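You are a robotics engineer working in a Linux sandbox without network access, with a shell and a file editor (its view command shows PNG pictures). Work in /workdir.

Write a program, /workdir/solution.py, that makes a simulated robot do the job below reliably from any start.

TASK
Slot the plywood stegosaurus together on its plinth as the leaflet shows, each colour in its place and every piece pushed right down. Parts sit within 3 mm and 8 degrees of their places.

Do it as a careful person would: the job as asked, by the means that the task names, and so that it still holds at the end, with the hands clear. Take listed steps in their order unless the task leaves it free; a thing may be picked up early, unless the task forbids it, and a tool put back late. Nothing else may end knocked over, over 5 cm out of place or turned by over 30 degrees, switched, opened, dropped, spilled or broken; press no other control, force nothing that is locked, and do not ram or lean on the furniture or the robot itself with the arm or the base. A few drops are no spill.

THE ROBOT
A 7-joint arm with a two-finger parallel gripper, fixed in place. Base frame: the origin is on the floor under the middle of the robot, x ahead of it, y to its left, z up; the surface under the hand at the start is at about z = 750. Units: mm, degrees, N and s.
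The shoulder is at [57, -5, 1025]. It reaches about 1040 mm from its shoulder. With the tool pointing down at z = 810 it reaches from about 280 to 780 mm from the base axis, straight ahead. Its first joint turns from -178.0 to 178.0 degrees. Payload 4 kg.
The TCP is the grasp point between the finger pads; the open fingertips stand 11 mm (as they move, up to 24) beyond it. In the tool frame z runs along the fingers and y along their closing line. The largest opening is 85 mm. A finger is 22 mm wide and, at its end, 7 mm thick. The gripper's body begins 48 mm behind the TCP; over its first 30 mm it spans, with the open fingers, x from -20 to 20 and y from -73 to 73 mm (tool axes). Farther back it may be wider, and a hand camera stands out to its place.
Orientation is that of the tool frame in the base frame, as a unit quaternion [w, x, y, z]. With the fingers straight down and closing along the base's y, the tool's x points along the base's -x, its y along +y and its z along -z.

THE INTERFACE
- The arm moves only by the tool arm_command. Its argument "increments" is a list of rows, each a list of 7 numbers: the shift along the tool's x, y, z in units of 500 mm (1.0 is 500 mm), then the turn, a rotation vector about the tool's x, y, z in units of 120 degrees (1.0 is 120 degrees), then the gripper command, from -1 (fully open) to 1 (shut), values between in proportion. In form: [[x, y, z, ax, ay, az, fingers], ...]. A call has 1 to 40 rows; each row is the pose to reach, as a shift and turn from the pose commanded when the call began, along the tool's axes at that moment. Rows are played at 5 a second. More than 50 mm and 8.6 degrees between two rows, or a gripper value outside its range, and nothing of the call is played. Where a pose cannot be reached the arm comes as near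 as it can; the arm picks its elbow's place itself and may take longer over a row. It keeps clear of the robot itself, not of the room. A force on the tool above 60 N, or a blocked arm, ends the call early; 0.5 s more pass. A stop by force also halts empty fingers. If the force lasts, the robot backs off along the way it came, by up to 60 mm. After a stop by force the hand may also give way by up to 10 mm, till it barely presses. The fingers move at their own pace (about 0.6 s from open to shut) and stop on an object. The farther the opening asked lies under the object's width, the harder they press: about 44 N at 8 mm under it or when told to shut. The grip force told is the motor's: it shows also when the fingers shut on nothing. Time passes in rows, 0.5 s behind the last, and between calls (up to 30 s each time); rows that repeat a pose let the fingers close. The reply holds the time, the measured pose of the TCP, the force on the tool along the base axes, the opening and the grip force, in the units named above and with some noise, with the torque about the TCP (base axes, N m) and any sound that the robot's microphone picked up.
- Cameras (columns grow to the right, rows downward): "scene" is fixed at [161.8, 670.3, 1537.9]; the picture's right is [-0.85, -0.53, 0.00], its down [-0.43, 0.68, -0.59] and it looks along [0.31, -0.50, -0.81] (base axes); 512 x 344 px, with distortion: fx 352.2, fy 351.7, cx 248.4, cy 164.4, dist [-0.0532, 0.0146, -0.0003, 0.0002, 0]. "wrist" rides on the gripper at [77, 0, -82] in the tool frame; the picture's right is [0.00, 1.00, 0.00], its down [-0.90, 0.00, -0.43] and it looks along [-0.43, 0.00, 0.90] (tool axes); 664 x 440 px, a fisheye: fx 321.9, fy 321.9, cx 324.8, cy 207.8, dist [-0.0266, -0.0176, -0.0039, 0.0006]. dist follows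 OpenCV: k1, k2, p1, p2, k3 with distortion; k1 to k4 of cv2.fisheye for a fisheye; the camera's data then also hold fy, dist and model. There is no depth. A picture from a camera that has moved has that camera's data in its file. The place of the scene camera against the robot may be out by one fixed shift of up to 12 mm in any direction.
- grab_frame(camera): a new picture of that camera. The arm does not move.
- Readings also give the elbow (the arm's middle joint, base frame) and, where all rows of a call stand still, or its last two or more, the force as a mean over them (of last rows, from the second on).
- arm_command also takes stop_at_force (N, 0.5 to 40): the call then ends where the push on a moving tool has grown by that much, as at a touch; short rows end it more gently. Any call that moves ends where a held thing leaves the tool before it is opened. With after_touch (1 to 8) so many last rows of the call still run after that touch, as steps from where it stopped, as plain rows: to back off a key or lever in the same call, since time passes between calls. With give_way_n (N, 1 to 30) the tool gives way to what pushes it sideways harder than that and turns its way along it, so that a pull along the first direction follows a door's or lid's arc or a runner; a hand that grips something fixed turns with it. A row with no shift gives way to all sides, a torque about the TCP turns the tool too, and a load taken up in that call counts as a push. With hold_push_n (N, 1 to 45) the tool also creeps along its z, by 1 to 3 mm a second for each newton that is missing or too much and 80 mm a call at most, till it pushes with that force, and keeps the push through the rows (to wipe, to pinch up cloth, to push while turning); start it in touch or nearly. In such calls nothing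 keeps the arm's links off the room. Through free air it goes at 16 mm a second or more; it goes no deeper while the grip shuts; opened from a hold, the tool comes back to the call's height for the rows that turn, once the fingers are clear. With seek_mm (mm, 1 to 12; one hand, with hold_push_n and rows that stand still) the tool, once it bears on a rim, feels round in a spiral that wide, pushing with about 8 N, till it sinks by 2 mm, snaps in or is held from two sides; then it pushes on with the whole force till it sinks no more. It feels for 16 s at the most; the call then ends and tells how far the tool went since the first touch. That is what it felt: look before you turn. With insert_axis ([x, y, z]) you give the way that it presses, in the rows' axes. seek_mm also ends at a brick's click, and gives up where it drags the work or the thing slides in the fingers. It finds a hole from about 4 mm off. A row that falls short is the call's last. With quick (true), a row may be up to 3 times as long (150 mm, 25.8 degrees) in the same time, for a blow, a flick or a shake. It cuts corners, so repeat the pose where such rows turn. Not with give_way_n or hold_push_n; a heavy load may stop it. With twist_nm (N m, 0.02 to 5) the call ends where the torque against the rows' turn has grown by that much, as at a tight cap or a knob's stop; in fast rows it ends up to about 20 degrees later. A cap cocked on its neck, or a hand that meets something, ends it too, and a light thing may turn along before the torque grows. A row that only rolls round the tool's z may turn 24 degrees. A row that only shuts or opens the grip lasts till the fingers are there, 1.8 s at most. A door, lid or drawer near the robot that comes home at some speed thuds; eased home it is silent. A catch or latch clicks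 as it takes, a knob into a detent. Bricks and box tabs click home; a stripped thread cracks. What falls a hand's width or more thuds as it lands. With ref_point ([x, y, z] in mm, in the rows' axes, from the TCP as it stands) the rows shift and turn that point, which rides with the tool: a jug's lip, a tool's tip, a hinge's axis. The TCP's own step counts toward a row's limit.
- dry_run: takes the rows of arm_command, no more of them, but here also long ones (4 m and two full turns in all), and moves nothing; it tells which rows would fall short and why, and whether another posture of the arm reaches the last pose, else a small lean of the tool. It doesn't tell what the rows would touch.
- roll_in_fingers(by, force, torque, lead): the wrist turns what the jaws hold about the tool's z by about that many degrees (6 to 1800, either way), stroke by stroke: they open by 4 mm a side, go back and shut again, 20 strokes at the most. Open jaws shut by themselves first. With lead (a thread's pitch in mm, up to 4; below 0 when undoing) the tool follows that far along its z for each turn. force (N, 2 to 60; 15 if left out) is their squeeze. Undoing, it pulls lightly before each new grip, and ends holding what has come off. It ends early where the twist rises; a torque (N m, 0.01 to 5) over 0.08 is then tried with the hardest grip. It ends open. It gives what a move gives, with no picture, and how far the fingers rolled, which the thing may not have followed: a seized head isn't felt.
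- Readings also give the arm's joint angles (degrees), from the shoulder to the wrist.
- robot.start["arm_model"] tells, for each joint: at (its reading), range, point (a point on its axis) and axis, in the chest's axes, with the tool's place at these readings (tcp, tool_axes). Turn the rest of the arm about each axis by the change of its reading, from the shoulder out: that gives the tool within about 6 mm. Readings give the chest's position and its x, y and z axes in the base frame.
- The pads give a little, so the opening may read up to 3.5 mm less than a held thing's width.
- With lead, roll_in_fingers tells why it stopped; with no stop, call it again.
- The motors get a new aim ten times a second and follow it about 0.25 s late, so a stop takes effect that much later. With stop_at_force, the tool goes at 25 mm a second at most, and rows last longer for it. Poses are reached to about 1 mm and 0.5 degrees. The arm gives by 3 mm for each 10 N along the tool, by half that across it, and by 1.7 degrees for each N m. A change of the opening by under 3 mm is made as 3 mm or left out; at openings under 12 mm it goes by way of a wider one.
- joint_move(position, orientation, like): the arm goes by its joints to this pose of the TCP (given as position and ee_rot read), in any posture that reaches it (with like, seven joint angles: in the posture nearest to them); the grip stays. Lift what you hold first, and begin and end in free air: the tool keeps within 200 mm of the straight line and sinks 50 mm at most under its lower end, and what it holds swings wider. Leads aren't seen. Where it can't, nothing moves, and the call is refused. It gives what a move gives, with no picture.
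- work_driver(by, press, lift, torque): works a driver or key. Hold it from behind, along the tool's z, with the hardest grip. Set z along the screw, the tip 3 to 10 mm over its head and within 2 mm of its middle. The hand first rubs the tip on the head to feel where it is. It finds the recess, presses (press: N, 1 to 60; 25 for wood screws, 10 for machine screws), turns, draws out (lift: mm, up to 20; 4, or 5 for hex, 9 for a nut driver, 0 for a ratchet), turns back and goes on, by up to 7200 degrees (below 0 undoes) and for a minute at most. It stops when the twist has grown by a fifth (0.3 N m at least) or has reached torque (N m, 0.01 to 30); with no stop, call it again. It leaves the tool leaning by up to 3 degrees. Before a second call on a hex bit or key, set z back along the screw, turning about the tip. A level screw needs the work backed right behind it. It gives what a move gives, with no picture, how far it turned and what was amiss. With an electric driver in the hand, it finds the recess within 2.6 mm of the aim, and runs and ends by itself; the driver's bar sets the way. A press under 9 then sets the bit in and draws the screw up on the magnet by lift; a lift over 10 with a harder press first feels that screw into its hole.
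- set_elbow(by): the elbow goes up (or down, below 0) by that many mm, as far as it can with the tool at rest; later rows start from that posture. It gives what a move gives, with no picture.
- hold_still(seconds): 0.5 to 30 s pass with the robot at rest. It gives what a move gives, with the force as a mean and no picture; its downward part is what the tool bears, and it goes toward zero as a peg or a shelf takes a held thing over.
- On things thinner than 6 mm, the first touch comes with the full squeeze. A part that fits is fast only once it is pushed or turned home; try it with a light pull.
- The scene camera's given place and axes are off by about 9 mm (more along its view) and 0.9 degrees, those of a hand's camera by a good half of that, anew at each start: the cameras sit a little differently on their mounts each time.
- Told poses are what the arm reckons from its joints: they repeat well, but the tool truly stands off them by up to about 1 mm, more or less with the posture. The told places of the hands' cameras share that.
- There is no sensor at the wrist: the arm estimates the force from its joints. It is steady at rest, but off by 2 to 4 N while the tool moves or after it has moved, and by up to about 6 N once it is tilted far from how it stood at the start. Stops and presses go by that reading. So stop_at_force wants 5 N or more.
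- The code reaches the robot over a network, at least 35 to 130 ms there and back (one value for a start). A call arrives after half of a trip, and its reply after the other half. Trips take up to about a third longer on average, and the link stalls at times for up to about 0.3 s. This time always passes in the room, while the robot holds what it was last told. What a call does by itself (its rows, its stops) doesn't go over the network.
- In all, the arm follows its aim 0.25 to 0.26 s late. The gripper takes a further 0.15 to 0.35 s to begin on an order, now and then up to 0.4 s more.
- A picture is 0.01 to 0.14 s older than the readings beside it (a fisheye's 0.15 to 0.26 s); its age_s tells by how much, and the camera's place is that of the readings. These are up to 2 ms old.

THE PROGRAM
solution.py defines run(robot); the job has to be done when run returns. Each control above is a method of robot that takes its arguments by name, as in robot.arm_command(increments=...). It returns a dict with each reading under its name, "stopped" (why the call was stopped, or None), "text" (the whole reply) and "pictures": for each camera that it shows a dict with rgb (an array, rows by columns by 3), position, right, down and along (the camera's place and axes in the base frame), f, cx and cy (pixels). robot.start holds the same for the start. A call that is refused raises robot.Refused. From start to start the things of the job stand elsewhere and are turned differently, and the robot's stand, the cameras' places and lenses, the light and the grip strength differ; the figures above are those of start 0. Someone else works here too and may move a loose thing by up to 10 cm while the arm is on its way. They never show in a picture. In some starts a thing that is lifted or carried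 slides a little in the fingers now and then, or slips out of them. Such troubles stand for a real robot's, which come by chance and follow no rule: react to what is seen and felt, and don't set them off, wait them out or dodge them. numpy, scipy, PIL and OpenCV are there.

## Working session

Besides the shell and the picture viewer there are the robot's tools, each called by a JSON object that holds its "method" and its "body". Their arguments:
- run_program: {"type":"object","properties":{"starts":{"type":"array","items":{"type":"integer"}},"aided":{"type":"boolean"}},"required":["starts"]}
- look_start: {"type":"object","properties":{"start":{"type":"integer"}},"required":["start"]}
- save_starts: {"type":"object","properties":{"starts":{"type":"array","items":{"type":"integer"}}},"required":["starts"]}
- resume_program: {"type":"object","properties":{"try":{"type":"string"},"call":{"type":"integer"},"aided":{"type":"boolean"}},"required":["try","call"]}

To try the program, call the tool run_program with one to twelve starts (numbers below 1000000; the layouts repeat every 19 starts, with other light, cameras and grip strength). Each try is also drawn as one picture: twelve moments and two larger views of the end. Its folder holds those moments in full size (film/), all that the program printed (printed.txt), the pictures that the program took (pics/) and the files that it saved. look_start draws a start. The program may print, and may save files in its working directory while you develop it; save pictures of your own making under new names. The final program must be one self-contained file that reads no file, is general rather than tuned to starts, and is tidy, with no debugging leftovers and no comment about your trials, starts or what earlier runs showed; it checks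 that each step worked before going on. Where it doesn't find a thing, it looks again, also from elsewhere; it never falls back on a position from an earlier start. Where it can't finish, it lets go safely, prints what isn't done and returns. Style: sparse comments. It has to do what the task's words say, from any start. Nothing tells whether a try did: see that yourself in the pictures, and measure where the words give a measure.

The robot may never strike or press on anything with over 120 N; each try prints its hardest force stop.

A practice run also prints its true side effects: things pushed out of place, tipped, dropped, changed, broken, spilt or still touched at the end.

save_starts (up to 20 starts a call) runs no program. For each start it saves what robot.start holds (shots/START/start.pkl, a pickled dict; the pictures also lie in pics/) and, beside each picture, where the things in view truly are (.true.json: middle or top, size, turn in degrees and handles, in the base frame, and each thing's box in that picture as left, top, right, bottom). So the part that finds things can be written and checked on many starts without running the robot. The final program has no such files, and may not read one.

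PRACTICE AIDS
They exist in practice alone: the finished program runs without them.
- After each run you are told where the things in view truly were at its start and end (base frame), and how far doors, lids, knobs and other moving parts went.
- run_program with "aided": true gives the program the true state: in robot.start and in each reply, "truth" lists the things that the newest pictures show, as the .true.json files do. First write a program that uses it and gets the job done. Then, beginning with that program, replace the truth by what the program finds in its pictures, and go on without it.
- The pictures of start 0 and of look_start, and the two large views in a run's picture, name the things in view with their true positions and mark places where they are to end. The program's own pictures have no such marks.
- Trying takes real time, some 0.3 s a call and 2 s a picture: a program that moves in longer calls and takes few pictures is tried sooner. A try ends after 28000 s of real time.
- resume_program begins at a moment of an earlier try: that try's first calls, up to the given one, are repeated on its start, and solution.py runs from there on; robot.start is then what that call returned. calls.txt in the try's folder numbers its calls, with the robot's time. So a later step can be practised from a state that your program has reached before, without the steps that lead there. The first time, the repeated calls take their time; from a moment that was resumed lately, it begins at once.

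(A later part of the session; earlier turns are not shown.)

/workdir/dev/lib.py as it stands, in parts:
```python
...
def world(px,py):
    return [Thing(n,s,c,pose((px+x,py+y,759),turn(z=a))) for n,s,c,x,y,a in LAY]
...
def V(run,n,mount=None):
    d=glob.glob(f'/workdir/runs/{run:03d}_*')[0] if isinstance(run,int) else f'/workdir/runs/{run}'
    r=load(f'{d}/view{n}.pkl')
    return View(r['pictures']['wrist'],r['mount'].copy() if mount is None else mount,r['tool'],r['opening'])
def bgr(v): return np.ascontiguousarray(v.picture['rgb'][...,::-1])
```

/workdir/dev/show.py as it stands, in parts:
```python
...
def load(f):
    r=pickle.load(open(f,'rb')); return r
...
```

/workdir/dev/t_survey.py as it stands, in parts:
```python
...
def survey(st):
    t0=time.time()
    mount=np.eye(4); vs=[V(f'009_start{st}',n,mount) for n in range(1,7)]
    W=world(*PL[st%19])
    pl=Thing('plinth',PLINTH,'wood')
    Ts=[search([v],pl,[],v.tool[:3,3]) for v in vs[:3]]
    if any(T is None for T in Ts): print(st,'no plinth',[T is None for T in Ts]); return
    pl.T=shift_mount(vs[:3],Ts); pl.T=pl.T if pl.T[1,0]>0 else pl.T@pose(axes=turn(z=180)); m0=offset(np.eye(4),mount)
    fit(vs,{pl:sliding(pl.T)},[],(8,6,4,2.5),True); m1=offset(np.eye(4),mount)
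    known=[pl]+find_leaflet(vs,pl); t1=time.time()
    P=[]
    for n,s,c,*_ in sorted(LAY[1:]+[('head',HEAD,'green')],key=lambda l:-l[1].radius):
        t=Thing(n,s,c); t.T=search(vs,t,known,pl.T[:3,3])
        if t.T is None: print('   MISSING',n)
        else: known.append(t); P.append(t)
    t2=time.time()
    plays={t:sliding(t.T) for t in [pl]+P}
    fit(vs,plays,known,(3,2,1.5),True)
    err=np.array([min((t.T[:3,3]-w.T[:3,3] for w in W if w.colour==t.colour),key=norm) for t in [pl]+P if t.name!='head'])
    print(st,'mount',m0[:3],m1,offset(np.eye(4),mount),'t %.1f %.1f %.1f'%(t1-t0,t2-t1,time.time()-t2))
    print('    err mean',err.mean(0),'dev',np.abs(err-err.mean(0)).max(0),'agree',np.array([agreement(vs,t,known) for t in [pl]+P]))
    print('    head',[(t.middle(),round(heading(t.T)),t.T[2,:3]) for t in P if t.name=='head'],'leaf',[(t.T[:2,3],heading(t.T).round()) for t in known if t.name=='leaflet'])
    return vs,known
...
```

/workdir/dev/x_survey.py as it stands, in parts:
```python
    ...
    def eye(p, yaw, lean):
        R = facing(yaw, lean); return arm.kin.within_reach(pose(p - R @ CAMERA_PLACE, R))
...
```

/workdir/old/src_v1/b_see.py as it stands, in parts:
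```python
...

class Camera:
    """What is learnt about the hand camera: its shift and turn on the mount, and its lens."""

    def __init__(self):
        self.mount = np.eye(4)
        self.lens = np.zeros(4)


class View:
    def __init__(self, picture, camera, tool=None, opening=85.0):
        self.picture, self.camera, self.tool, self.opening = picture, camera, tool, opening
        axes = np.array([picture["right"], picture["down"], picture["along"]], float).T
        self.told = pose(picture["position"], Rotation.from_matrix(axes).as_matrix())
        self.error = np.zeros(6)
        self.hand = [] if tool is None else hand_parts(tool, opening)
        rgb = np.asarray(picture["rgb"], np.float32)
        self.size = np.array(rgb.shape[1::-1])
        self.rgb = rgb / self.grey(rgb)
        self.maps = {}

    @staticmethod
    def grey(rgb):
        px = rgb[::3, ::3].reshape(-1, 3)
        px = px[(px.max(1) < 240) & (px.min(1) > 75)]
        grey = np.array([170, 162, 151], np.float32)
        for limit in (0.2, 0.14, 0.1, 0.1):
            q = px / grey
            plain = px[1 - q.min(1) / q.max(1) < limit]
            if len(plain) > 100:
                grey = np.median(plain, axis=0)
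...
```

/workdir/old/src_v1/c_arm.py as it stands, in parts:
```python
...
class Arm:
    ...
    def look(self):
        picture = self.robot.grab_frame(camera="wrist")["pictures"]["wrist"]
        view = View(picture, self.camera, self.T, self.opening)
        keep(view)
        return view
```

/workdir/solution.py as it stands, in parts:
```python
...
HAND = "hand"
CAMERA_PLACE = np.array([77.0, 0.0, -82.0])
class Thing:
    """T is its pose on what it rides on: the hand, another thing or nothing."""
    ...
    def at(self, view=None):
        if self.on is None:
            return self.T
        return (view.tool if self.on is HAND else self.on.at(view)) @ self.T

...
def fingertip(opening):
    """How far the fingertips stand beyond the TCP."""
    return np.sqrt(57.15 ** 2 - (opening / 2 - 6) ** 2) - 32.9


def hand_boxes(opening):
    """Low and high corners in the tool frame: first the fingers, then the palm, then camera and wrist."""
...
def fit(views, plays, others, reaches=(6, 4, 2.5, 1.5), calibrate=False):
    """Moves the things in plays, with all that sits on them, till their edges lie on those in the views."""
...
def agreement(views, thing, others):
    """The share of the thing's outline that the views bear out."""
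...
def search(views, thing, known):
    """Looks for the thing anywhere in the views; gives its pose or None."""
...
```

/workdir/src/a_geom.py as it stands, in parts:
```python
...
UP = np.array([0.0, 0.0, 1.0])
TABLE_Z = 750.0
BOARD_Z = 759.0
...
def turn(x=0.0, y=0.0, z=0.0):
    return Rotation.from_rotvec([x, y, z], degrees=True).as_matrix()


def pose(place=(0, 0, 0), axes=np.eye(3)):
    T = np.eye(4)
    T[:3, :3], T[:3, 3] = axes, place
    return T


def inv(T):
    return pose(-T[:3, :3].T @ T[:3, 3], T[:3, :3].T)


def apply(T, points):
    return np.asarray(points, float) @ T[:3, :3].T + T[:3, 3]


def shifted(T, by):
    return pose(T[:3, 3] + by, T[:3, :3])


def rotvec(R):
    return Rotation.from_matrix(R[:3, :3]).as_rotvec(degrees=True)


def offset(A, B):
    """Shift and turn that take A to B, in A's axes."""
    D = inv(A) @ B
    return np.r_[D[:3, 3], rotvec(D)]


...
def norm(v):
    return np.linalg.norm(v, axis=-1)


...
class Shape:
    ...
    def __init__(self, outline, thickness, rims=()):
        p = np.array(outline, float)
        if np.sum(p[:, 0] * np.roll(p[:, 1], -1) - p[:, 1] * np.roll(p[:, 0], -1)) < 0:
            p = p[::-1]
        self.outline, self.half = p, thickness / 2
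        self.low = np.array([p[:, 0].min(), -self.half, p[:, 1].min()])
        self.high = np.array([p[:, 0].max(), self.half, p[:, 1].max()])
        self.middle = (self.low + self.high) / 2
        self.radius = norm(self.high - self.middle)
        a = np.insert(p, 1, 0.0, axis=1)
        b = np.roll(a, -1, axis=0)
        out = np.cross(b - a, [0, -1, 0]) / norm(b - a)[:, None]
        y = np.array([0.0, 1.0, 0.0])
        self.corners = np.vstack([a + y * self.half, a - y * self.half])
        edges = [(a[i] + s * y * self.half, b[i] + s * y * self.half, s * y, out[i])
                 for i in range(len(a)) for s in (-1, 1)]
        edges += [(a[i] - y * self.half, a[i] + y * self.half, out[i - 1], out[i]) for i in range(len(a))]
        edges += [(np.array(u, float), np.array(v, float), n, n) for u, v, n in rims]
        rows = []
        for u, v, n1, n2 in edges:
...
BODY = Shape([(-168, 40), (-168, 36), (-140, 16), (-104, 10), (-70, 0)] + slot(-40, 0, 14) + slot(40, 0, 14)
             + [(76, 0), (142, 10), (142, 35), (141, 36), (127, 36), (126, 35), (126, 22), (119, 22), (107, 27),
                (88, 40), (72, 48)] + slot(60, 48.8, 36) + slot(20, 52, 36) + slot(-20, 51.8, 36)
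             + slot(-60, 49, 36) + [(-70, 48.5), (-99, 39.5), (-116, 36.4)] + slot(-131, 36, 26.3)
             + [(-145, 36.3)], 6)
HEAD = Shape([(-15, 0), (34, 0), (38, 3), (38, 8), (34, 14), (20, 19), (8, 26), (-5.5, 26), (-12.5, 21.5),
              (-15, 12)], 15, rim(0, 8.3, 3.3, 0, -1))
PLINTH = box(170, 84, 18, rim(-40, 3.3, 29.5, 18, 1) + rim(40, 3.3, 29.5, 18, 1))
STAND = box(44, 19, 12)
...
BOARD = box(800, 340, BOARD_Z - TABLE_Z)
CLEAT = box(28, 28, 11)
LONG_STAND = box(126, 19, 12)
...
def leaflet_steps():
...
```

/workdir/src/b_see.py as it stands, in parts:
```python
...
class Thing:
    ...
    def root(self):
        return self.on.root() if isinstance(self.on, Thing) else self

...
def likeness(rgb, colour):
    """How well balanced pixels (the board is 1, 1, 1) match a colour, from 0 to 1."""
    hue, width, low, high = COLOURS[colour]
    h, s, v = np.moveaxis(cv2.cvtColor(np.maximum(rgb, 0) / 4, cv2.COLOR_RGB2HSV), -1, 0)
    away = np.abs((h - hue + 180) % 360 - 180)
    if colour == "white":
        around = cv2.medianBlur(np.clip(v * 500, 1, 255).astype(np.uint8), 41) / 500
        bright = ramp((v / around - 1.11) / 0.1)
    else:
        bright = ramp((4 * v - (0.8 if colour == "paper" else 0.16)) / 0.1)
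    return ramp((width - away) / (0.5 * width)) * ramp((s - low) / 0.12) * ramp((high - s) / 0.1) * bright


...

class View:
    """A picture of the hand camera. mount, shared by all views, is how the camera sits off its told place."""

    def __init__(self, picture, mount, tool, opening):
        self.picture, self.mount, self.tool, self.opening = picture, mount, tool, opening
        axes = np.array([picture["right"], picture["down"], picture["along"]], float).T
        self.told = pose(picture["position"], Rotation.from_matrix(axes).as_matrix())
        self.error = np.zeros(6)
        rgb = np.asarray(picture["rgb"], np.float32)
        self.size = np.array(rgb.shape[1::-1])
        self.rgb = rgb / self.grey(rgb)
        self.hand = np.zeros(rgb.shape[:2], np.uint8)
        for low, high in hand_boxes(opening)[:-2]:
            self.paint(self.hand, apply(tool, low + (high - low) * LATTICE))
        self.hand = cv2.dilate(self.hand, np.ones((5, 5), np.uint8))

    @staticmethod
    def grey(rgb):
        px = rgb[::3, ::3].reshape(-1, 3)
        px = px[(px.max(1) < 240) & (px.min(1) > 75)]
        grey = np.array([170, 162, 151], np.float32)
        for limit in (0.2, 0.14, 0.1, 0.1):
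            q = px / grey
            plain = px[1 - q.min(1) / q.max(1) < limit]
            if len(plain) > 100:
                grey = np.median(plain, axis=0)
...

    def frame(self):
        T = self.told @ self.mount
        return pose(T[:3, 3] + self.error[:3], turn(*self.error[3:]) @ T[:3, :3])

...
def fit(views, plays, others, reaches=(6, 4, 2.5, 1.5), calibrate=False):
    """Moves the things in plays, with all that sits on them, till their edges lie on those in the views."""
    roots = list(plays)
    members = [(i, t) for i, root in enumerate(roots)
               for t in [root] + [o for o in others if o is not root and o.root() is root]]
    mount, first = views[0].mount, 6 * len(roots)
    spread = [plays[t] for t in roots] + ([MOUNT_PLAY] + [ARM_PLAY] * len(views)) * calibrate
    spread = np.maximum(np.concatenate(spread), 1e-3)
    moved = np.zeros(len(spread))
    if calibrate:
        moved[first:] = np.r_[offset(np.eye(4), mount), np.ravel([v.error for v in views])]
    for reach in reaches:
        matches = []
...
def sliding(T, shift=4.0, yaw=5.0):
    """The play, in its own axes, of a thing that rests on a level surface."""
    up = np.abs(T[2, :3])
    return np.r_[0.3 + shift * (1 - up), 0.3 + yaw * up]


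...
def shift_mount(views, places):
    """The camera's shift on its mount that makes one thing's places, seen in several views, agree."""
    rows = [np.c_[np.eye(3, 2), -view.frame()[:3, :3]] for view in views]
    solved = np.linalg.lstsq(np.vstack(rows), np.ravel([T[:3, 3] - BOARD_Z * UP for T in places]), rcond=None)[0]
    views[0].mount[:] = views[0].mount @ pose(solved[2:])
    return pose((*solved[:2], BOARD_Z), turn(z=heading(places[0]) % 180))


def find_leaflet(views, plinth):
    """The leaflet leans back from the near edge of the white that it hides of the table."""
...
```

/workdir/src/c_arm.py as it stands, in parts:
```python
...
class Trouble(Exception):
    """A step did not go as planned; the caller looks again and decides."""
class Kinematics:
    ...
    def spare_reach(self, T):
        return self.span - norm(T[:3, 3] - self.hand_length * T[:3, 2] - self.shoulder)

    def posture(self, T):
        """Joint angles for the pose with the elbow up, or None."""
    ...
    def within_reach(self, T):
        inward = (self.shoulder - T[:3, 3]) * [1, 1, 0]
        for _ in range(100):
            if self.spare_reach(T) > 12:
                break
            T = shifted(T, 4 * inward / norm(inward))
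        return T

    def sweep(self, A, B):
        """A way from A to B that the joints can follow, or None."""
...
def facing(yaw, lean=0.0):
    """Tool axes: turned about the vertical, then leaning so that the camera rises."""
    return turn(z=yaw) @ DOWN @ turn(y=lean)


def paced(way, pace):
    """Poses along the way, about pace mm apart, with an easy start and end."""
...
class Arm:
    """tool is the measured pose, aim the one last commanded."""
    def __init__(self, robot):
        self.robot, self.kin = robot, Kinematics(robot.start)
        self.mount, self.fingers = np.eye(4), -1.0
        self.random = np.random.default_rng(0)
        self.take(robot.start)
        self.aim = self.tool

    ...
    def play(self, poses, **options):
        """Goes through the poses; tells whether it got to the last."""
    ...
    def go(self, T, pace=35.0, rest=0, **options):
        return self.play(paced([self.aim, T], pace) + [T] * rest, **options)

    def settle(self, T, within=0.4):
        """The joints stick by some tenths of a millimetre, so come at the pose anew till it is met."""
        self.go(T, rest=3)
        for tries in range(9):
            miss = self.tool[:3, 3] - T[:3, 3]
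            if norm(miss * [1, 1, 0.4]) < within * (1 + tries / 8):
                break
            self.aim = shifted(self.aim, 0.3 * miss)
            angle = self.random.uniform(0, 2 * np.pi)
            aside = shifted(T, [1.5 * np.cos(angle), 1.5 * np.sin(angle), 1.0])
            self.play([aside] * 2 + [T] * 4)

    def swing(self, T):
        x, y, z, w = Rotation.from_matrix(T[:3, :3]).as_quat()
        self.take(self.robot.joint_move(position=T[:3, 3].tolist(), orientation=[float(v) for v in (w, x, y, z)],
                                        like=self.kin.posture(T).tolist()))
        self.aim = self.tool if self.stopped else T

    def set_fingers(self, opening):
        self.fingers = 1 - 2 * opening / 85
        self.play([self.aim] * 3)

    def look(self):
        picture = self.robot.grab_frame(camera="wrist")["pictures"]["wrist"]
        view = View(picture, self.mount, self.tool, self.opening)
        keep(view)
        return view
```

```bash
cd /workdir && python - <<'E'
p='src/b_see.py'; s=open(p).read()
s=s.replace('(0.8 if colour == "paper" else 0.16)','(1.1 if colour == "paper" else 0.16)')
a=s.index('    @staticmethod\n    def grey'); b=s.index('    def frame(self)')
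s=s[:a]+s[b:]
s=s.replace('''class View:
    """A picture of the hand camera. mount, shared by all views, is how the camera sits off its told place."""

    def __init__(self, picture, mount, tool, opening):
        self.picture, self.mount, self.tool, self.opening = picture, mount, tool, opening
''','''class Camera:
    """mount is how the hand camera sits off its told place, tint the colour that it gives the board."""

    def __init__(self):
        self.mount, self.tint = np.eye(4), None

    def balanced(self, rgb):
        height, width = rgb.shape[:2]
        grey = self.tint
        if grey is None:
            grey = np.median(rgb[height // 5:height // 2, width // 4:-width // 4], axis=(0, 1))
        pixels = rgb[::3, ::3].reshape(-1, 3)
        pixels = pixels[(pixels.max(1) < 240) & (pixels.min(1) > 70)]
        for _ in range(2):
            share = pixels / grey
            plain = pixels[share.min(1) > 0.91 * share.max(1)]
            if len(plain) > 100:
                grey = np.median(plain, axis=0)
        if self.tint is None:
            self.tint = grey
        return rgb / grey


class View:
    """A picture of the hand camera; error is how the arm stood off its reading."""

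    def __init__(self, picture, camera, tool, opening):
        self.picture, self.mount, self.tool, self.opening = picture, camera.mount, tool, opening
''')
s=s.replace('self.rgb = rgb / self.grey(rgb)','self.rgb = camera.balanced(rgb)')
s=s.replace("if o is not root and o.root() is root]","if o is not root and o.colour and o.root() is root]")
open(p,'w').write(s)
p='src/c_arm.py'; s=open(p).read()
s=s.replace('self.mount, self.fingers = np.eye(4), -1.0','self.camera, self.fingers = Camera(), -1.0').replace('View(picture, self.mount,','View(picture, self.camera,')
open(p,'w').write(s)
p='dev/lib.py'; s=open(p).read()
s=s.replace("    return View(r['pictures']['wrist'],r['mount'].copy() if mount is None else mount,r['tool'],r['opening'])","""    cam=mount
    if cam is None:
        cam=Camera(); cam.mount=r['mount'].copy(); cam.tint=r.get('tint')
    v=View(r['pictures']['wrist'],cam,r['tool'],r['opening']); v.r=r
    return v""")
open(p,'w').write(s)
p='dev/t_survey.py'; s=open(p).read()
s=s.replace("mount=np.eye(4); vs=[V(f'009_start{st}',n,mount)","cam=Camera(); mount=cam.mount; vs=[V(f'009_start{st}',n,cam)")
open(p,'w').write(s)
E
python -m dev.t_survey 0,1,4,7,11,12,13,15,17,33,41,60 q | grep -v mount
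```

```text
    err mean [ 0.29 -0.01  0.08] dev [0.41 0.4  0.41] agree [0.97 0.86 0.85 0.84 0.79 0.74 0.83 0.8  0.75 0.89 0.89 0.96 0.81 0.72]
    head [(array([385.79, 537.69, 772.11]), 151, array([ 0., -0.,  1.]))] leaf []
    err mean [-0.49  0.04  0.03] dev [0.26 0.51 0.29] agree [0.96 0.79 0.85 0.88 0.82 0.8  0.82 0.85 0.76 0.85 0.82 0.95 0.8  0.78]
    head [(array([698.94, 288.84, 771.89]), -84, array([0., 0., 1.]))] leaf [(array([800.58, 207.76]), np.float64(4.0))]
4 no plinth [False, False, True]
   MISSING tail
   MISSING pink1
   MISSING pink2
    err mean [1.33 1.55 0.1 ] dev [0.9  0.71 0.54] agree [0.98 0.83 0.81 0.94 0.73 0.69 0.78 0.73 0.88 0.87 0.93]
    head [(array([485.87, 222.66, 771.95]), -108, array([0., 0., 1.]))] leaf []
    err mean [ 0.29 -0.74  0.02] dev [0.59 0.37 0.26] agree [0.97 0.83 0.84 0.86 0.83 0.79 0.86 0.85 0.71 0.83 0.83 0.97 0.83 0.77]
    head [(array([572.82, 307.77, 772.01]), -3, array([-0., -0.,  1.]))] leaf [(array([812.07, 150.96]), np.float64(2.0))]
   MISSING red
   MISSING tail
   MISSING pink1
   MISSING pink2
    err mean [-0.2  -0.59  0.01] dev [0.29 0.18 0.22] agree [0.95 0.76 0.81 0.95 0.75 0.7  0.81 0.89 0.86 0.96]
    head [(array([425.82, 413.48, 771.98]), -141, array([ 0., -0.,  1.]))] leaf []
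    err mean [1.15 1.2  0.  ] dev [0.34 0.63 0.61] agree [0.97 0.79 0.84 0.85 0.81 0.86 0.83 0.83 0.77 0.88 0.84 0.96 0.84 0.81]
    head [(array([592.52, 311.64, 772.3 ]), 1, array([-0.,  0.,  1.]))] leaf [(array([745.81, 170.83]), np.float64(8.0))]
    err mean [-0.82 -1.15 -0.01] dev [1.35 0.58 0.34] agree [0.96 0.79 0.82 0.87 0.86 0.82 0.79 0.81 0.71 0.83 0.82 0.82 0.76 0.79]
    head [(array([492.87, 413.31, 768.1 ]), -174, array([-0.42,  0.  , -0.91]))] leaf [(array([775.  , 243.74]), np.float64(0.0))]
17 no plinth [False, True, False]
   MISSING pink2
    err mean [-0.58 -0.55 -0.05] dev [0.36 0.39 0.38] agree [0.96 0.75 0.79 0.86 0.72 0.73 0.75 0.75 0.72 0.84 0.83 0.96 0.69]
    head [(array([459.48,  79.67, 771.91]), 94, array([-0.,  0.,  1.]))] leaf []
    err mean [-0.14 -0.23  0.  ] dev [0.58 0.39 0.24] agree [0.98 0.82 0.83 0.85 0.83 0.82 0.8  0.85 0.74 0.88 0.84 0.91 0.89 0.8 ]
    head [(array([402.95, 507.69, 772.14]), -163, array([ 0., -0.,  1.]))] leaf [(array([690.23, 233.01]), np.float64(-4.0))]
    err mean [ 0.16 -0.32 -0.01] dev [0.54 0.23 0.45] agree [0.97 0.85 0.86 0.88 0.86 0.8  0.85 0.84 0.77 0.91 0.88 0.96 0.88 0.83]
    head [(array([403.68, 507.52, 772.15]), -163, array([ 0., -0.,  1.]))] leaf [(array([690.05, 229.85]), np.float64(-5.0))]
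```

```bash
cd /workdir && python - <<'E'
p='src/b_see.py'; s=open(p).read()
s=s.replace('''        height, width = rgb.shape[:2]
        grey = self.tint
        if grey is None:
            grey = np.median(rgb[height // 5:height // 2, width // 4:-width // 4], axis=(0, 1))
        pixels = rgb[::3, ::3].reshape(-1, 3)
        pixels = pixels[(pixels.max(1) < 240) & (pixels.min(1) > 70)]
''','''        pixels = rgb[::3, ::3].reshape(-1, 3)
        pixels = pixels[(pixels.max(1) < 240) & (pixels.min(1) > 70)]
        grey = self.tint
        if grey is None:
            middle = cv2.blur(rgb, (5, 5))[10:-140:8, 120:-120:8].reshape(-1, 3) + 1
            shares = middle / middle.sum(1)[:, None]
            alike = (norm(shares - shares[::10, None]) < 0.012).sum(1)
            grey = middle[::10][alike.argmax()]
''')
open(p,'w').write(s)
E
python -m dev.t_survey 0,1,4,7,11,12,13,15,17,33,41,60 q | grep -v mount
```

```text
    err mean [ 0.29 -0.02  0.07] dev [0.38 0.4  0.41] agree [0.97 0.87 0.86 0.86 0.85 0.8  0.83 0.86 0.77 0.9  0.89 0.96 0.79 0.91]
    head [(array([385.81, 537.68, 772.11]), 151, array([ 0., -0.,  1.]))] leaf [(array([706.37, 232.03]), np.float64(-4.0))]
    err mean [-0.49  0.04  0.03] dev [0.26 0.51 0.29] agree [0.96 0.79 0.85 0.88 0.83 0.8  0.82 0.85 0.76 0.85 0.82 0.95 0.79 0.79]
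    head [(array([698.94, 288.84, 771.89]), -84, array([0., 0., 1.]))] leaf [(array([800.58, 207.76]), np.float64(4.0))]
    err mean [ 0.39 -0.69 -0.04] dev [0.69 0.32 0.33] agree [0.97 0.79 0.84 0.87 0.8  0.83 0.8  0.85 0.76 0.87 0.84 0.96 0.88 0.84]
    head [(array([726.96, 194.2 , 757.38]), -109, array([-0., -1.,  0.]))] leaf [(array([777.36, 247.97]), np.float64(1.0))]
    err mean [1.2  1.57 0.1 ] dev [1.02 0.69 0.54] agree [0.98 0.83 0.84 0.93 0.85 0.84 0.82 0.88 0.73 0.87 0.84 0.96 0.87 0.82]
    head [(array([485.91, 222.62, 772.01]), -108, array([ 0., -0.,  1.]))] leaf [(array([737.97, 290.86]), np.float64(-2.0))]
    err mean [ 0.29 -0.74  0.02] dev [0.59 0.37 0.25] agree [0.97 0.83 0.84 0.86 0.83 0.79 0.86 0.85 0.71 0.83 0.82 0.97 0.84 0.78]
    head [(array([572.82, 307.77, 772.01]), -3, array([-0., -0.,  1.]))] leaf [(array([812.07, 150.96]), np.float64(2.0))]
    err mean [-0.19 -0.65  0.01] dev [0.22 0.29 0.24] agree [0.96 0.78 0.82 0.92 0.86 0.82 0.83 0.86 0.84 0.87 0.83 0.84 0.86 0.74]
    head [(array([423.59, 415.79, 759.8 ]), -144, array([-0.42,  0.02, -0.91]))] leaf [(array([778.62, 351.73]), np.float64(2.0))]
    err mean [1.15 1.19 0.  ] dev [0.34 0.62 0.6 ] agree [0.97 0.79 0.84 0.85 0.82 0.86 0.83 0.83 0.77 0.87 0.84 0.96 0.84 0.82]
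    head [(array([592.52, 311.64, 772.3 ]), 1, array([-0.,  0.,  1.]))] leaf [(array([746.65, 167.84]), np.float64(7.0))]
    err mean [-0.82 -1.14 -0.01] dev [1.35 0.58 0.33] agree [0.96 0.79 0.82 0.87 0.87 0.82 0.79 0.8  0.71 0.83 0.82 0.82 0.76 0.79]
    head [(array([492.86, 413.3 , 768.09]), -174, array([-0.42,  0.  , -0.91]))] leaf [(array([775.  , 243.74]), np.float64(0.0))]
    err mean [-0.1   0.35 -0.04] dev [0.28 0.35 0.32] agree [0.96 0.82 0.84 0.86 0.77 0.81 0.82 0.79 0.73 0.85 0.79 0.96 0.82 0.78]
    head [(array([653.13, 314.12, 772.25]), 161, array([ 0., -0.,  1.]))] leaf [(array([833.2 , 229.11]), np.float64(9.0))]
    err mean [-0.59 -0.58 -0.06] dev [0.3  0.42 0.38] agree [0.96 0.75 0.8  0.85 0.82 0.82 0.75 0.82 0.72 0.84 0.82 0.95 0.78 0.71]
    head [(array([459.5 ,  79.67, 771.91]), 95, array([-0.,  0.,  1.]))] leaf [(array([748.24, 156.84]), np.float64(4.0))]
    err mean [-0.14 -0.23  0.  ] dev [0.57 0.39 0.24] agree [0.98 0.83 0.84 0.85 0.84 0.84 0.79 0.84 0.74 0.87 0.83 0.93 0.87 0.8 ]
    head [(array([402.95, 507.7 , 772.14]), -163, array([ 0., -0.,  1.]))] leaf [(array([690.39, 230.01]), np.float64(-5.0))]
    err mean [ 0.16 -0.32 -0.01] dev [0.54 0.23 0.45] agree [0.97 0.85 0.86 0.88 0.87 0.81 0.85 0.84 0.77 0.91 0.88 0.96 0.88 0.83]
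    head [(array([403.68, 507.52, 772.15]), -163, array([ 0., -0.,  1.]))] leaf [(array([690.04, 229.85]), np.float64(-5.0))]
```

```bash
cd /workdir && python - <<'E'
p='src/a_geom.py'; s=open(p).read()
s=s.replace('''        self.radius = norm(self.high - self.middle)
''','''        self.radius = norm(self.high - self.middle)
        moments = cv2.moments(p.astype(np.float32))
        self.centre = np.array([moments["m10"], 0, moments["m01"]]) / moments["m00"]
''')
open(p,'w').write(s)
E
cat > src/d_plan.py <<'E'


# ---------------------------------------------------------------- planning

APPROACH = 50.0
HOVER = 16.0
HALF_TURN = pose(axes=turn(z=180))


def box_gap(points, low, high):
    out = np.maximum(low - points, points - high)
    return (norm(np.maximum(out, 0)) + np.minimum(out.max(-1), 0)).min(initial=30.0)


class Room:
    """What the hand and its load have to keep clear of."""

    def __init__(self, things, kin):
        self.kin = kin
        self.points = np.vstack([np.zeros((0, 3))] + [apply(t.at(), t.shape.skin) for t in things])

    def clearance(self, T, opening, held=None):
        boxes = hand_boxes(opening)
        local = apply(inv(T), self.points)
        near = local[((local > boxes[:, 0].min(0) - 30) & (local < boxes[:, 1].max(0) + 30)).all(1)]
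        gap = box_gap(near[:, None], boxes[:, 0], boxes[:, 1])
        gap = min(gap, T[2, 3] + (boxes * T[2, :3]).min(1).sum(1).min() - TABLE_Z)
        if held:
            local = apply(inv(held.T), local)
            gap = min(gap, box_gap(local, held.shape.low, held.shape.high),
                      apply(T @ held.T, held.shape.corners)[:, 2].min() - TABLE_Z)
        return gap

    def route(self, A, B, opening, held=None):
        """The lowest clear way from A to B, as stretches to be run one after another."""
        ends = [(T[:3, 3], self.clearance(T, opening, held)) for T in (A, B)]

        def clear(T):
            wanted = min([16] + [gap + 0.2 * norm(T[:3, 3] - place) for place, gap in ends])
            return self.clearance(T, opening, held) > wanted - 1.5

        for height in np.arange(min(A[2, 3], B[2, 3]), 1160, 15):
            a, b = (self.kin.within_reach(shifted(T, UP * max(height - T[2, 3], 0))) for T in (A, B))
            stretches = [[A, a], self.kin.sweep(a, b), [b, B]]
            if stretches[1] and all(clear(T) for way in stretches for T in paced(way, 20)):
                return [way for way in stretches if norm(offset(way[0], way[-1])) > 0.01]
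        raise Trouble("no clear way")

    def strain(self, T, opening, rise):
        """What speaks against working at this pose and rising from it; inf where it can't be done."""
        q = self.kin.posture(T)
        if q is None or self.kin.spare_reach(shifted(T, UP * rise)) < 12:
            return np.inf
        gap = min(self.clearance(shifted(T, UP * up), opening) for up in np.linspace(0, rise, 4))
        if gap < 0.7 or abs(q[6]) > 160:
            return np.inf
        return max(3.5 - gap, 0) + max(abs(q[6]) - 115, 0) / 12


def gape(shape):
    return 2 * shape.half + (20 if shape is HEAD else 13)


def face_grip(shape, floor, side, lean):
    """The tool's pose on an upright piece, with the pads on its faces."""
    R = facing(side, lean)
    tips = np.array([shape.centre[0] + 8 * R[0, 2], 0, floor + 11 * abs(R[2, 0])])
    return pose(tips - fingertip(2 * shape.half) * R[:, 2], R)


def seating_grip(T, seat, goal, now, then):
    """The best grip and half turn that take a piece from T to the goal, with their cost."""
    shape, best = seat.shape, (np.inf, None, None)
    flips = [np.eye(4)] + [HALF_TURN] * (shape not in (HEAD, BODY))
    for lean in (0, 10, -10, 20, 30, -20, 40, -30, 50, -40):
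        cost = max(lean / 10, -lean / 7)
        for side in (0, 180):
            if cost < best[0]:
                G = face_grip(shape, seat.floor, side, lean)
                taking = cost + now.strain(T @ G, gape(shape), APPROACH)
                for flip in flips:
                    if taking < best[0]:
                        total = taking + then.strain(goal @ flip @ G, gape(shape), seat.travel + HOVER + 10)
                        total += norm(rotvec(inv(T) @ goal @ flip)) / 400
                        best = min(best, (total, G, flip), key=lambda b: b[0])
    return best
E
cat > src/e_job.py <<'E'


# ---------------------------------------------------------------- the job

HELD_PLAY = np.array([1.0, 0.3, 1.5, 0.3, 1.0, 0.3])
MATE_PLAY = np.array([1.5, 1.5, 1.0, 0.7, 0.7, 0.7])
CRUISE_Z = 1020.0


def squared(T):
    """A piece's pose in the hand once the pads have pressed it into their plane."""
    y = np.array([0.0, np.sign(T[1, 1]), 0.0])
    x = T[:3, 0] * [1, 0, 1] / norm(T[::2, 0])
    return pose(T[:3, 3] * [1, 0, 1], np.array([x, y, np.cross(x, y)]).T)


class Job:
    def __init__(self, robot):
        self.arm = Arm(robot)
        self.seats = leaflet_steps()
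        self.plinth = Thing("plinth", PLINTH, "wood")
        self.pieces = [Thing(seat.name, seat.shape, seat.colour) for seat in self.seats]
        self.body = self.pieces[2]
        self.fixtures, self.base, self.held = [], [], None

    def known(self, *but):
        return [t for t in [self.plinth] + self.fixtures + self.pieces if t.T is not None and t not in but]

    def room(self, *but):
        return Room(self.known(self.held, *but) + self.base, self.arm.kin)

    def goal(self, seat):
        return self.plinth.T @ (self.seats[2].T if seat.mate == "body" else np.eye(4)) @ seat.T

    # -- getting about

    def move(self, T, rest=3):
        """Goes there by a clear way."""
        arm = self.arm
        for way in self.room().route(arm.aim, T, arm.opening, self.held):
            if not arm.play(paced(way, 30 if self.held else 40) + [way[-1]]):
                raise Trouble(f"stopped on the way: {arm.stopped}")
        arm.play([T] * rest)

    def fly(self, T):
        """Goes there empty-handed and high up, which also puts the elbow back on top."""
        arm = self.arm
        over = [arm.kin.within_reach(shifted(P, UP * max(CRUISE_Z - P[2, 3], 0))) for P in (arm.aim, T)]
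        self.move(over[0], rest=0)
        arm.swing(over[1])
        self.move(T)

    def look_from(self, place, yaw, lean):
        R = facing(yaw, lean)
        self.move(self.arm.kin.within_reach(pose(place - R @ CAMERA_PLACE, R)))
        return self.arm.look()

    # -- finding things

    def survey(self):
        arm, plinth = self.arm, self.plinth
        arm.set_fingers(85)
        for spot in ([560, 230, 1140], [520, 0, 1140], [480, 430, 1140]):
            R = facing(180, 20)
            arm.swing(arm.kin.within_reach(pose(spot - R @ CAMERA_PLACE, R)))
            arm.go(arm.aim, rest=2)
            views = [arm.look()]
            places = [search(views, plinth, [], arm.tool[:3, 3])]
            if places[0] is not None:
                break
        else:
            raise Trouble("no plinth in sight")
        centre = places[0][:3, 3] * [1, 1, 0]
        seeing = views[:]
        for spot, yaw, lean in (([0, 20, 1110], 270, 10), ([0, -20, 1110], 90, 10), ([20, -240, 1060], 180, 20),
                                ([-60, 0, 1100], 180, 45), ([20, 240, 1060], 180, 20)):
            views.append(self.look_from(centre + spot, yaw, lean))
            T = search(views[-1:], plinth, [], centre) if len(places) < 3 else None
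            if T is not None:
                seeing.append(views[-1])
                places.append(T)
        plinth.T = shift_mount(seeing, places)
        fit(views, {plinth: sliding(plinth.T)}, [], (8, 6, 4, 2.5), calibrate=True)
        self.fixtures = find_leaflet(views, plinth)
        for piece in sorted(self.pieces, key=lambda p: -p.shape.radius):
            piece.T = search(views, piece, self.known(), plinth.T[:3, 3])
        for piece in self.known(plinth, *self.fixtures):
            if piece.shape is not HEAD and piece.T[2, 2] > 0.9:
                self.fixtures.append(Thing("stand", LONG_STAND if piece is self.body else STAND, None, piece.T))
        fit(views, {t: sliding(t.T) for t in self.known(*self.fixtures)}, self.known(), (3, 2, 1.5), calibrate=True)
        self.base = [Thing("board", BOARD, None, plinth.T @ pose((0, 40, TABLE_Z - BOARD_Z)))]
        self.base += [Thing("cleat", CLEAT, None, plinth.T @ pose((x, y, 0))) for x in (-80, 80) for y in (-37, 37)]
        log("survey", offset(np.eye(4), arm.camera.mount), [(t.name, t.T[:3, 3].round(1)) for t in self.known(*self.fixtures)])

    def inspect(self, piece):
        """Looks at a piece from close by and from several sides."""
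        middle = piece.middle()
        views = []
        for yaw in (130, 230):
            place = middle + turn(z=yaw) @ [-50, 0, 190]
            views.append(self.look_from(place, yaw, 10))
        piece.T = search(views, piece, self.known(piece), middle)
        if piece.T is None:
            raise Trouble(f"lost sight of the {piece.name}")

    # -- handling

    def pick(self, piece, G):
        arm = self.arm
        self.fly(shifted(piece.T @ G, UP * APPROACH))
        arm.set_fingers(gape(piece.shape))
        view, before = arm.look(), piece.T
        fit([view], {piece: sliding(piece.T, 2, 3)}, self.known(), (8, 5, 3, 2, 1.5))
        share = agreement([view], piece, self.known())
        log("  pick", piece.name, offset(before, piece.T), "agree %.2f" % share); show(self)
        if share < 0.5:
            raise Trouble(f"the {piece.name} is not where it was")
        T = piece.T @ G
        arm.settle(shifted(T, UP * APPROACH), 0.6)
        if not arm.go(T, pace=8, rest=2, stop_at_force=9):
            raise Trouble(f"touched something on the way down to the {piece.name}")
        in_hand = squared(inv(arm.tool) @ piece.T)
        arm.set_fingers(0)
        if abs(arm.opening - 2 * piece.shape.half) > 2.5:
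            raise Trouble(f"missed the {piece.name}")
        piece.on, piece.T, self.held = HAND, in_hand, piece
        arm.look(); show(self)
        if not arm.go(shifted(T, UP * 26), pace=8):
            raise Trouble(f"could not lift the {piece.name}")

    def sight(self, seat, flip):
        """Measures the held piece and its mate in one picture; gives the tool pose that seats it."""
        piece, view = self.held, self.arm.look()
        mate = self.body if seat.mate == "body" else self.plinth
        home, grip = mate.T, piece.T
        fit([view], {piece: HELD_PLAY, mate: MATE_PLAY}, self.known())
        found, shares = mate.T, [agreement([view], t, self.known()) for t in (piece, mate)]
        log("  sight held", offset(grip, piece.T), "mate", offset(home, found), np.array(shares)); show(self)
        mate.T = home
        return found @ seat.T @ flip @ inv(piece.T), offset(home, found)

    def insert(self, seat, flip):
        arm, piece = self.arm, self.held
        self.move(shifted(self.goal(seat) @ flip @ inv(piece.T), UP * (seat.travel + HOVER)))
        T, _ = self.sight(seat, flip)
        for attempt in range(4):
            arm.settle(shifted(T, UP * (seat.travel + 4)))
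            T, _ = self.sight(seat, flip)
            arm.settle(shifted(T, UP * (seat.travel + 4)))
            log("  at mouth", offset(T, arm.tool))
            arm.go(shifted(T, UP * (0.5 if seat.overhangs else -4)), pace=3, rest=2, stop_at_force=6)
            arm.play([arm.aim] * 2)
            left = arm.tool[2, 3] - T[2, 3]
            log("  left %.1f" % left, arm.stopped, arm.force)
            self.sight(seat, flip)
            if left < 8.5:
                break
            arm.go(shifted(arm.aim, UP * (seat.travel + 4 - left)), pace=4)
        arm.set_fingers(gape(piece.shape))
        self.held, seat.piece = None, piece
        if piece is self.body:
            piece.on, piece.T = None, self.goal(seat)
        else:
            piece.on, piece.T = self.body if seat.mate == "body" else self.plinth, seat.T
        arm.go(shifted(arm.aim, UP * (seat.travel + HOVER + 10)), pace=8, rest=3)
        view = arm.look()
        log("  placed agree %.2f" % agreement([view], piece, self.known())); show(self)

    def fill(self, seat):
        used = [s.piece for s in self.seats]
        alike = [p for p in self.pieces if (p.shape, p.colour) == (seat.shape, seat.colour) and p not in used]
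        piece = max(alike, key=lambda p: norm(p.middle()[:2]))
        if piece.shape is HEAD:
            self.inspect(piece)
        room = self.room(piece)
        cost, G, flip = seating_grip(piece.T, seat, self.goal(seat), room, room)
        if G is None or piece.T[2, 2] < 0.9:
            raise Trouble(f"no grip on the {piece.name}")
        log("SEAT", seat.name, "cost %.1f" % cost, "lean %.0f" % np.degrees(np.arcsin(G[2, 0])))
        self.pick(piece, G)
        self.insert(seat, flip)


def run(robot):
    job = Job(robot)
    job.survey()
    for seat in job.seats:
        try:
            job.fill(seat)
        except Trouble as trouble:
            print(seat.name, trouble)
            log("TROUBLE", seat.name, trouble)
            job.arm.look(); show(job)
            job.arm.set_fingers(40)
            job.arm.go(shifted(job.arm.aim, UP * 40), rest=3)
            job.arm.look()
            if job.held:
                job.held.on = job.held.T = job.held = None
            if seat.mate == "plinth":
                break
    job.look_from(job.plinth.T[:3, 3] + [-130, 0, 260], 180, 55); show(job)
E
cat > dev/hooks.py <<'E'


import pickle, time
np.set_printoptions(suppress=True, linewidth=200, precision=2)
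KNOWN = ["time_s","position","ee_rot","contact_force","torque","opening","finger_force","joint angles","elbow","chest position","chest axes","joints allow a turn about the tool's z of", "mean force"]
_n = [0, 0, None, None]
def log(*a):
    with open("log.txt", "a") as f: print(*a, file=f)
def note(arm, reply):
    _n[1] += 1
    log("    c%d" % (_n[1] - 1), arm.tool[:3, 3].round(1), arm.force, arm.opening, reply["time_s"], arm.joints[[2, 6]], [l for l in reply["text"].split("\n") if l.split(":")[0] not in KNOWN] or "")
def keep(view, arm, reply):
    _n[0] += 1; _n[1] += 1
    log("    view", _n[0], "c%d" % (_n[1] - 1), "cpu %.1f" % time.process_time())
    _n[2] = dict(pictures=dict(wrist=view.picture), tool=view.tool, opening=view.opening, mount=view.mount.copy(), tint=arm.camera.tint, truth=reply.get("truth"))
    _n[3] = view
    pickle.dump(_n[2], open(f"view{_n[0]}.pkl", "wb"))
def show(job):
    names = {id(v): k for k, v in globals().items() if isinstance(v, Shape)}
    _n[2]["things"] = [(t.name, names[id(t.shape)], t.colour, t.at(_n[3]), t.on is HAND) for t in job.known()]
    pickle.dump(_n[2], open(f"view{_n[0]}.pkl", "wb"))
E
python - <<'E'
p='/workdir/src/c_arm.py'; s=open(p).read()
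s=s.replace('''        picture = self.robot.grab_frame(camera="wrist")["pictures"]["wrist"]
        view = View(picture, self.camera, self.tool, self.opening)
        keep(view)
''','''        reply = self.robot.grab_frame(camera="wrist")
        view = View(reply["pictures"]["wrist"], self.camera, self.tool, self.opening)
        keep(view, self, reply)
''')
s=s.replace("        self.go(T, rest=3)\n        for tries","        if norm(offset(self.aim, T)) > 0.05:\n            self.go(T, pace=10, rest=3)\n        for tries")
open(p,'w').write(s)
E
cat > build.sh <<'E'
cd /workdir && cat src/*.py dev/hooks.py "$@" > solution.py && python -c "import solution" && rm -rf __pycache__
E
sh build.sh; python - <<'E'
from dev.lib import *
# offline plan check
kin=Kinematics(load('shots/0/start.pkl'))
for L in (0,12,15):
    W=world(*PL[L]); pl=W[0]; seats=leaflet_steps(); t0=time.time()
    fx=[Thing('s',LONG_STAND if w.shape is BODY else STAND,None,w.T) for w in W[1:]]+[Thing('b',BOARD,None,pl.T@pose((0,40,-9)))]
    used=[]
    for s in seats[:-1]:
        p=max([w for w in W if (w.shape,w.colour)==(s.shape,s.colour) and w not in used],key=lambda p:norm(p.middle()[:2])); used.append(p)
        goal=pl.T@(seats[2].T if s.mate=='body' else np.eye(4))@s.T
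        room=Room([w for w in W+fx if w is not p],kin)
        c,G,f=seating_grip(p.T,s,goal,room,room)
        print(L,s.name,round(c,1),G is not None and (np.degrees(np.arcsin(G[2,0])).round(),kin.posture(p.T@G)[6].round(),kin.posture(goal@f@G)[6].round(),room.clearance(p.T@G,19).round(1),room.clearance(goal@f@G,19).round(1)))
        p.T=goal
    print(time.time()-t0)
E
```

```text
0 front legs 0.0 (np.float64(0.0), np.float64(-49.0), np.float64(-32.0), np.float64(16.9), np.float64(30.0))
0 back legs 0.0 (np.float64(0.0), np.float64(-46.0), np.float64(-24.0), np.float64(30.0), np.float64(30.0))
0 body 0.0 (np.float64(0.0), np.float64(66.0), np.float64(62.0), np.float64(8.0), np.float64(22.3))
0 yellow rib 0.6 (np.float64(0.0), np.float64(0.0), np.float64(-33.0), np.float64(17.8), np.float64(2.9))
0 orange rib 0.0 (np.float64(0.0), np.float64(-6.0), np.float64(-30.0), np.float64(26.0), np.float64(4.1))
0 red rib 0.0 (np.float64(0.0), np.float64(8.0), np.float64(-26.0), np.float64(26.0), np.float64(4.1))
0 purple rib 0.6 (np.float64(0.0), np.float64(-7.0), np.float64(-22.0), np.float64(17.0), np.float64(2.9))
0 front pink plate 2.0 (np.float64(20.0), np.float64(59.0), np.float64(81.0), np.float64(11.0), np.float64(4.5))
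0 front blue plate 0.0 (np.float64(0.0), np.float64(49.0), np.float64(60.0), np.float64(12.0), np.float64(4.1))
0 back blue plate 0.0 (np.float64(0.0), np.float64(92.0), np.float64(64.0), np.float64(12.0), np.float64(4.1))
0 back pink plate 0.6 (np.float64(0.0), np.float64(-52.0), np.float64(68.0), np.float64(11.0), np.float64(3.1))
0 tail 0.9 (np.float64(0.0), np.float64(-15.0), np.float64(-14.0), np.float64(2.6), np.float64(3.6))
0.3520028591156006
12 front legs 2.0 (np.float64(20.0), np.float64(-65.0), np.float64(-59.0), np.float64(16.6), np.float64(30.0))
12 back legs 1.0 (np.float64(10.0), np.float64(-55.0), np.float64(-39.0), np.float64(30.0), np.float64(30.0))
12 body 0.0 (np.float64(0.0), np.float64(60.0), np.float64(56.0), np.float64(8.0), np.float64(22.3))
12 yellow rib 0.6 (np.float64(0.0), np.float64(-12.0), np.float64(-38.0), np.float64(17.8), np.float64(2.9))
12 orange rib 0.0 (np.float64(0.0), np.float64(-15.0), np.float64(-35.0), np.float64(26.0), np.float64(4.1))
12 red rib 0.0 (np.float64(0.0), np.float64(-5.0), np.float64(-32.0), np.float64(26.0), np.float64(4.1))
12 purple rib 0.6 (np.float64(0.0), np.float64(-18.0), np.float64(-29.0), np.float64(17.0), np.float64(2.9))
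12 front pink plate 4.4 (np.float64(40.0), np.float64(70.0), np.float64(101.0), np.float64(11.1), np.float64(3.1))
12 front blue plate 3.0 (np.float64(30.0), np.float64(68.0), np.float64(88.0), np.float64(12.1), np.float64(4.8))
12 back blue plate 0.0 (np.float64(0.0), np.float64(82.0), np.float64(58.0), np.float64(12.0), np.float64(4.1))
12 back pink plate 3.2 (np.float64(30.0), np.float64(-73.0), np.float64(98.0), np.float64(11.1), np.float64(4.0))
12 tail 0.9 (np.float64(0.0), np.float64(-24.0), np.float64(-23.0), np.float64(2.6), np.float64(3.6))
0.30927562713623047
15 front legs 1.0 (np.float64(10.0), np.float64(-49.0), np.float64(-33.0), np.float64(16.7), np.float64(30.0))
15 back legs 0.0 (np.float64(0.0), np.float64(-40.0), np.float64(-20.0), np.float64(30.0), np.float64(30.0))
15 body 1.0 (np.float64(10.0), np.float64(76.0), np.float64(77.0), np.float64(8.0), np.float64(22.1))
15 yellow rib 0.6 (np.float64(0.0), np.float64(0.0), np.float64(-28.0), np.float64(17.8), np.float64(2.9))
15 orange rib 0.0 (np.float64(0.0), np.float64(-5.0), np.float64(-25.0), np.float64(26.0), np.float64(4.1))
15 red rib 0.0 (np.float64(0.0), np.float64(6.0), np.float64(-22.0), np.float64(26.0), np.float64(4.1))
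15 purple rib 0.6 (np.float64(0.0), np.float64(-6.0), np.float64(-18.0), np.float64(17.0), np.float64(2.9))
15 front pink plate 4.4 (np.float64(40.0), np.float64(80.0), np.float64(106.0), np.float64(11.1), np.float64(3.1))
15 front blue plate 2.0 (np.float64(20.0), np.float64(65.0), np.float64(84.0), np.float64(12.0), np.float64(5.4))
15 back blue plate 0.0 (np.float64(0.0), np.float64(-88.0), np.float64(-112.0), np.float64(12.0), np.float64(4.1))
15 back pink plate 2.2 (np.float64(20.0), np.float64(-61.0), np.float64(92.0), np.float64(11.0), np.float64(4.5))
15 tail 0.9 (np.float64(0.0), np.float64(-12.0), np.float64(-11.0), np.float64(2.6), np.float64(3.6))
0.2663295269012451
```

{"method": "run_program", "body": {"starts": [0], "aided": true}}

```text
start 0: the program crashed; ended at 256 s after 164 calls; force stops 0; side effects: none; picture: runs/010_start0/film.png
truly, at the start (base frame, mm): leg piece middle [480.0, 435.0, 795.0], turned 0.0 degrees; leg piece middle [480.0, 490.0, 795.0], turned 0.0 degrees; dinosaur body middle [625.0, 242.0, 785.0], turned -90.0 degrees; rib piece middle [480.0, 0.0, 787.0], turned 0.0 degrees; rib piece middle [580.0, 55.0, 791.0], turned 0.0 degrees; rib piece middle [480.0, -55.0, 791.0], turned 0.0 degrees; rib piece middle [480.0, 55.0, 787.0], turned 0.0 degrees; back plate middle [480.0, 545.0, 780.0], turned 0.0 degrees; back plate middle [580.0, 460.0, 785.0], turned -90.0 degrees; back plate middle [580.0, -20.0, 785.0], turned -90.0 degrees; back plate middle [580.0, 540.0, 780.0], turned -90.0 degrees; dinosaur head middle [385.0, 537.0, 772.0], turned -29.0 degrees; tail piece middle [475.0, 110.0, 786.0], turned 0.0 degrees; dinosaur plinth middle [520.0, 245.0, 768.0], turned -90.0 degrees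; dinosaur board middle [480.0, 245.0, 760.0], turned -90.0 degrees; dinosaur leaflet middle [802.0, 199.0, 883.0], turned -93.0 degrees
truly, at the end (base frame, mm): leg piece middle [520.0, 205.0, 801.0], turned 0.0 degrees; leg piece middle [520.0, 285.0, 801.0], turned 0.0 degrees; dinosaur body middle [520.0, 232.0, 835.0], turned -90.0 degrees; rib piece middle [479.0, 0.0, 787.0], turned 0.0 degrees; rib piece middle [520.0, 265.0, 859.0], turned 0.0 degrees; rib piece middle [520.0, 225.0, 859.0], turned 1.0 degrees; rib piece middle [480.0, 55.0, 787.0], turned 0.0 degrees; back plate middle [480.0, 545.0, 780.0], turned 0.0 degrees; back plate middle [580.0, 460.0, 785.0], turned -90.0 degrees; back plate middle [580.0, -20.0, 785.0], turned -90.0 degrees; back plate middle [580.0, 540.0, 780.0], turned -90.0 degrees; dinosaur head middle [385.0, 537.0, 772.0], turned -29.0 degrees; tail piece middle [475.0, 110.0, 786.0], turned 0.0 degrees; dinosaur plinth middle [520.0, 245.0, 768.0], turned -90.0 degrees; dinosaur board middle [480.0, 245.0, 760.0], turned -90.0 degrees; dinosaur leaflet middle [802.0, 199.0, 883.0], turned -93.0 degrees
yellow rib stopped on the way: stopped in row 5: the held thing left the tool; the commanded pose is now the measured one
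Traceback (most recent call last):
  File "solution.py", line 1038, in run
    job.fill(seat)
    ~~~~~~~~^^^^^^
  File "solution.py", line 1021, in fill
    piece = max(alike, key=lambda p: norm(p.middle()[:2]))
  File "solution.py", line 1021, in <lambda>
    piece = max(alike, key=lambda p: norm(p.middle()[:2]))
                                          ~~~~~~~~^^
  File "solution.py", line 226, in middle
    return apply(self.at(), self.shape.middle)
  File "solution.py", line 29, in apply
    return np.asarray(points, float) @ T[:3, :3].T + T[:3, 3]
                                       ~^^^^^^^^
TypeError: 'NoneType' object is not subscriptable
```

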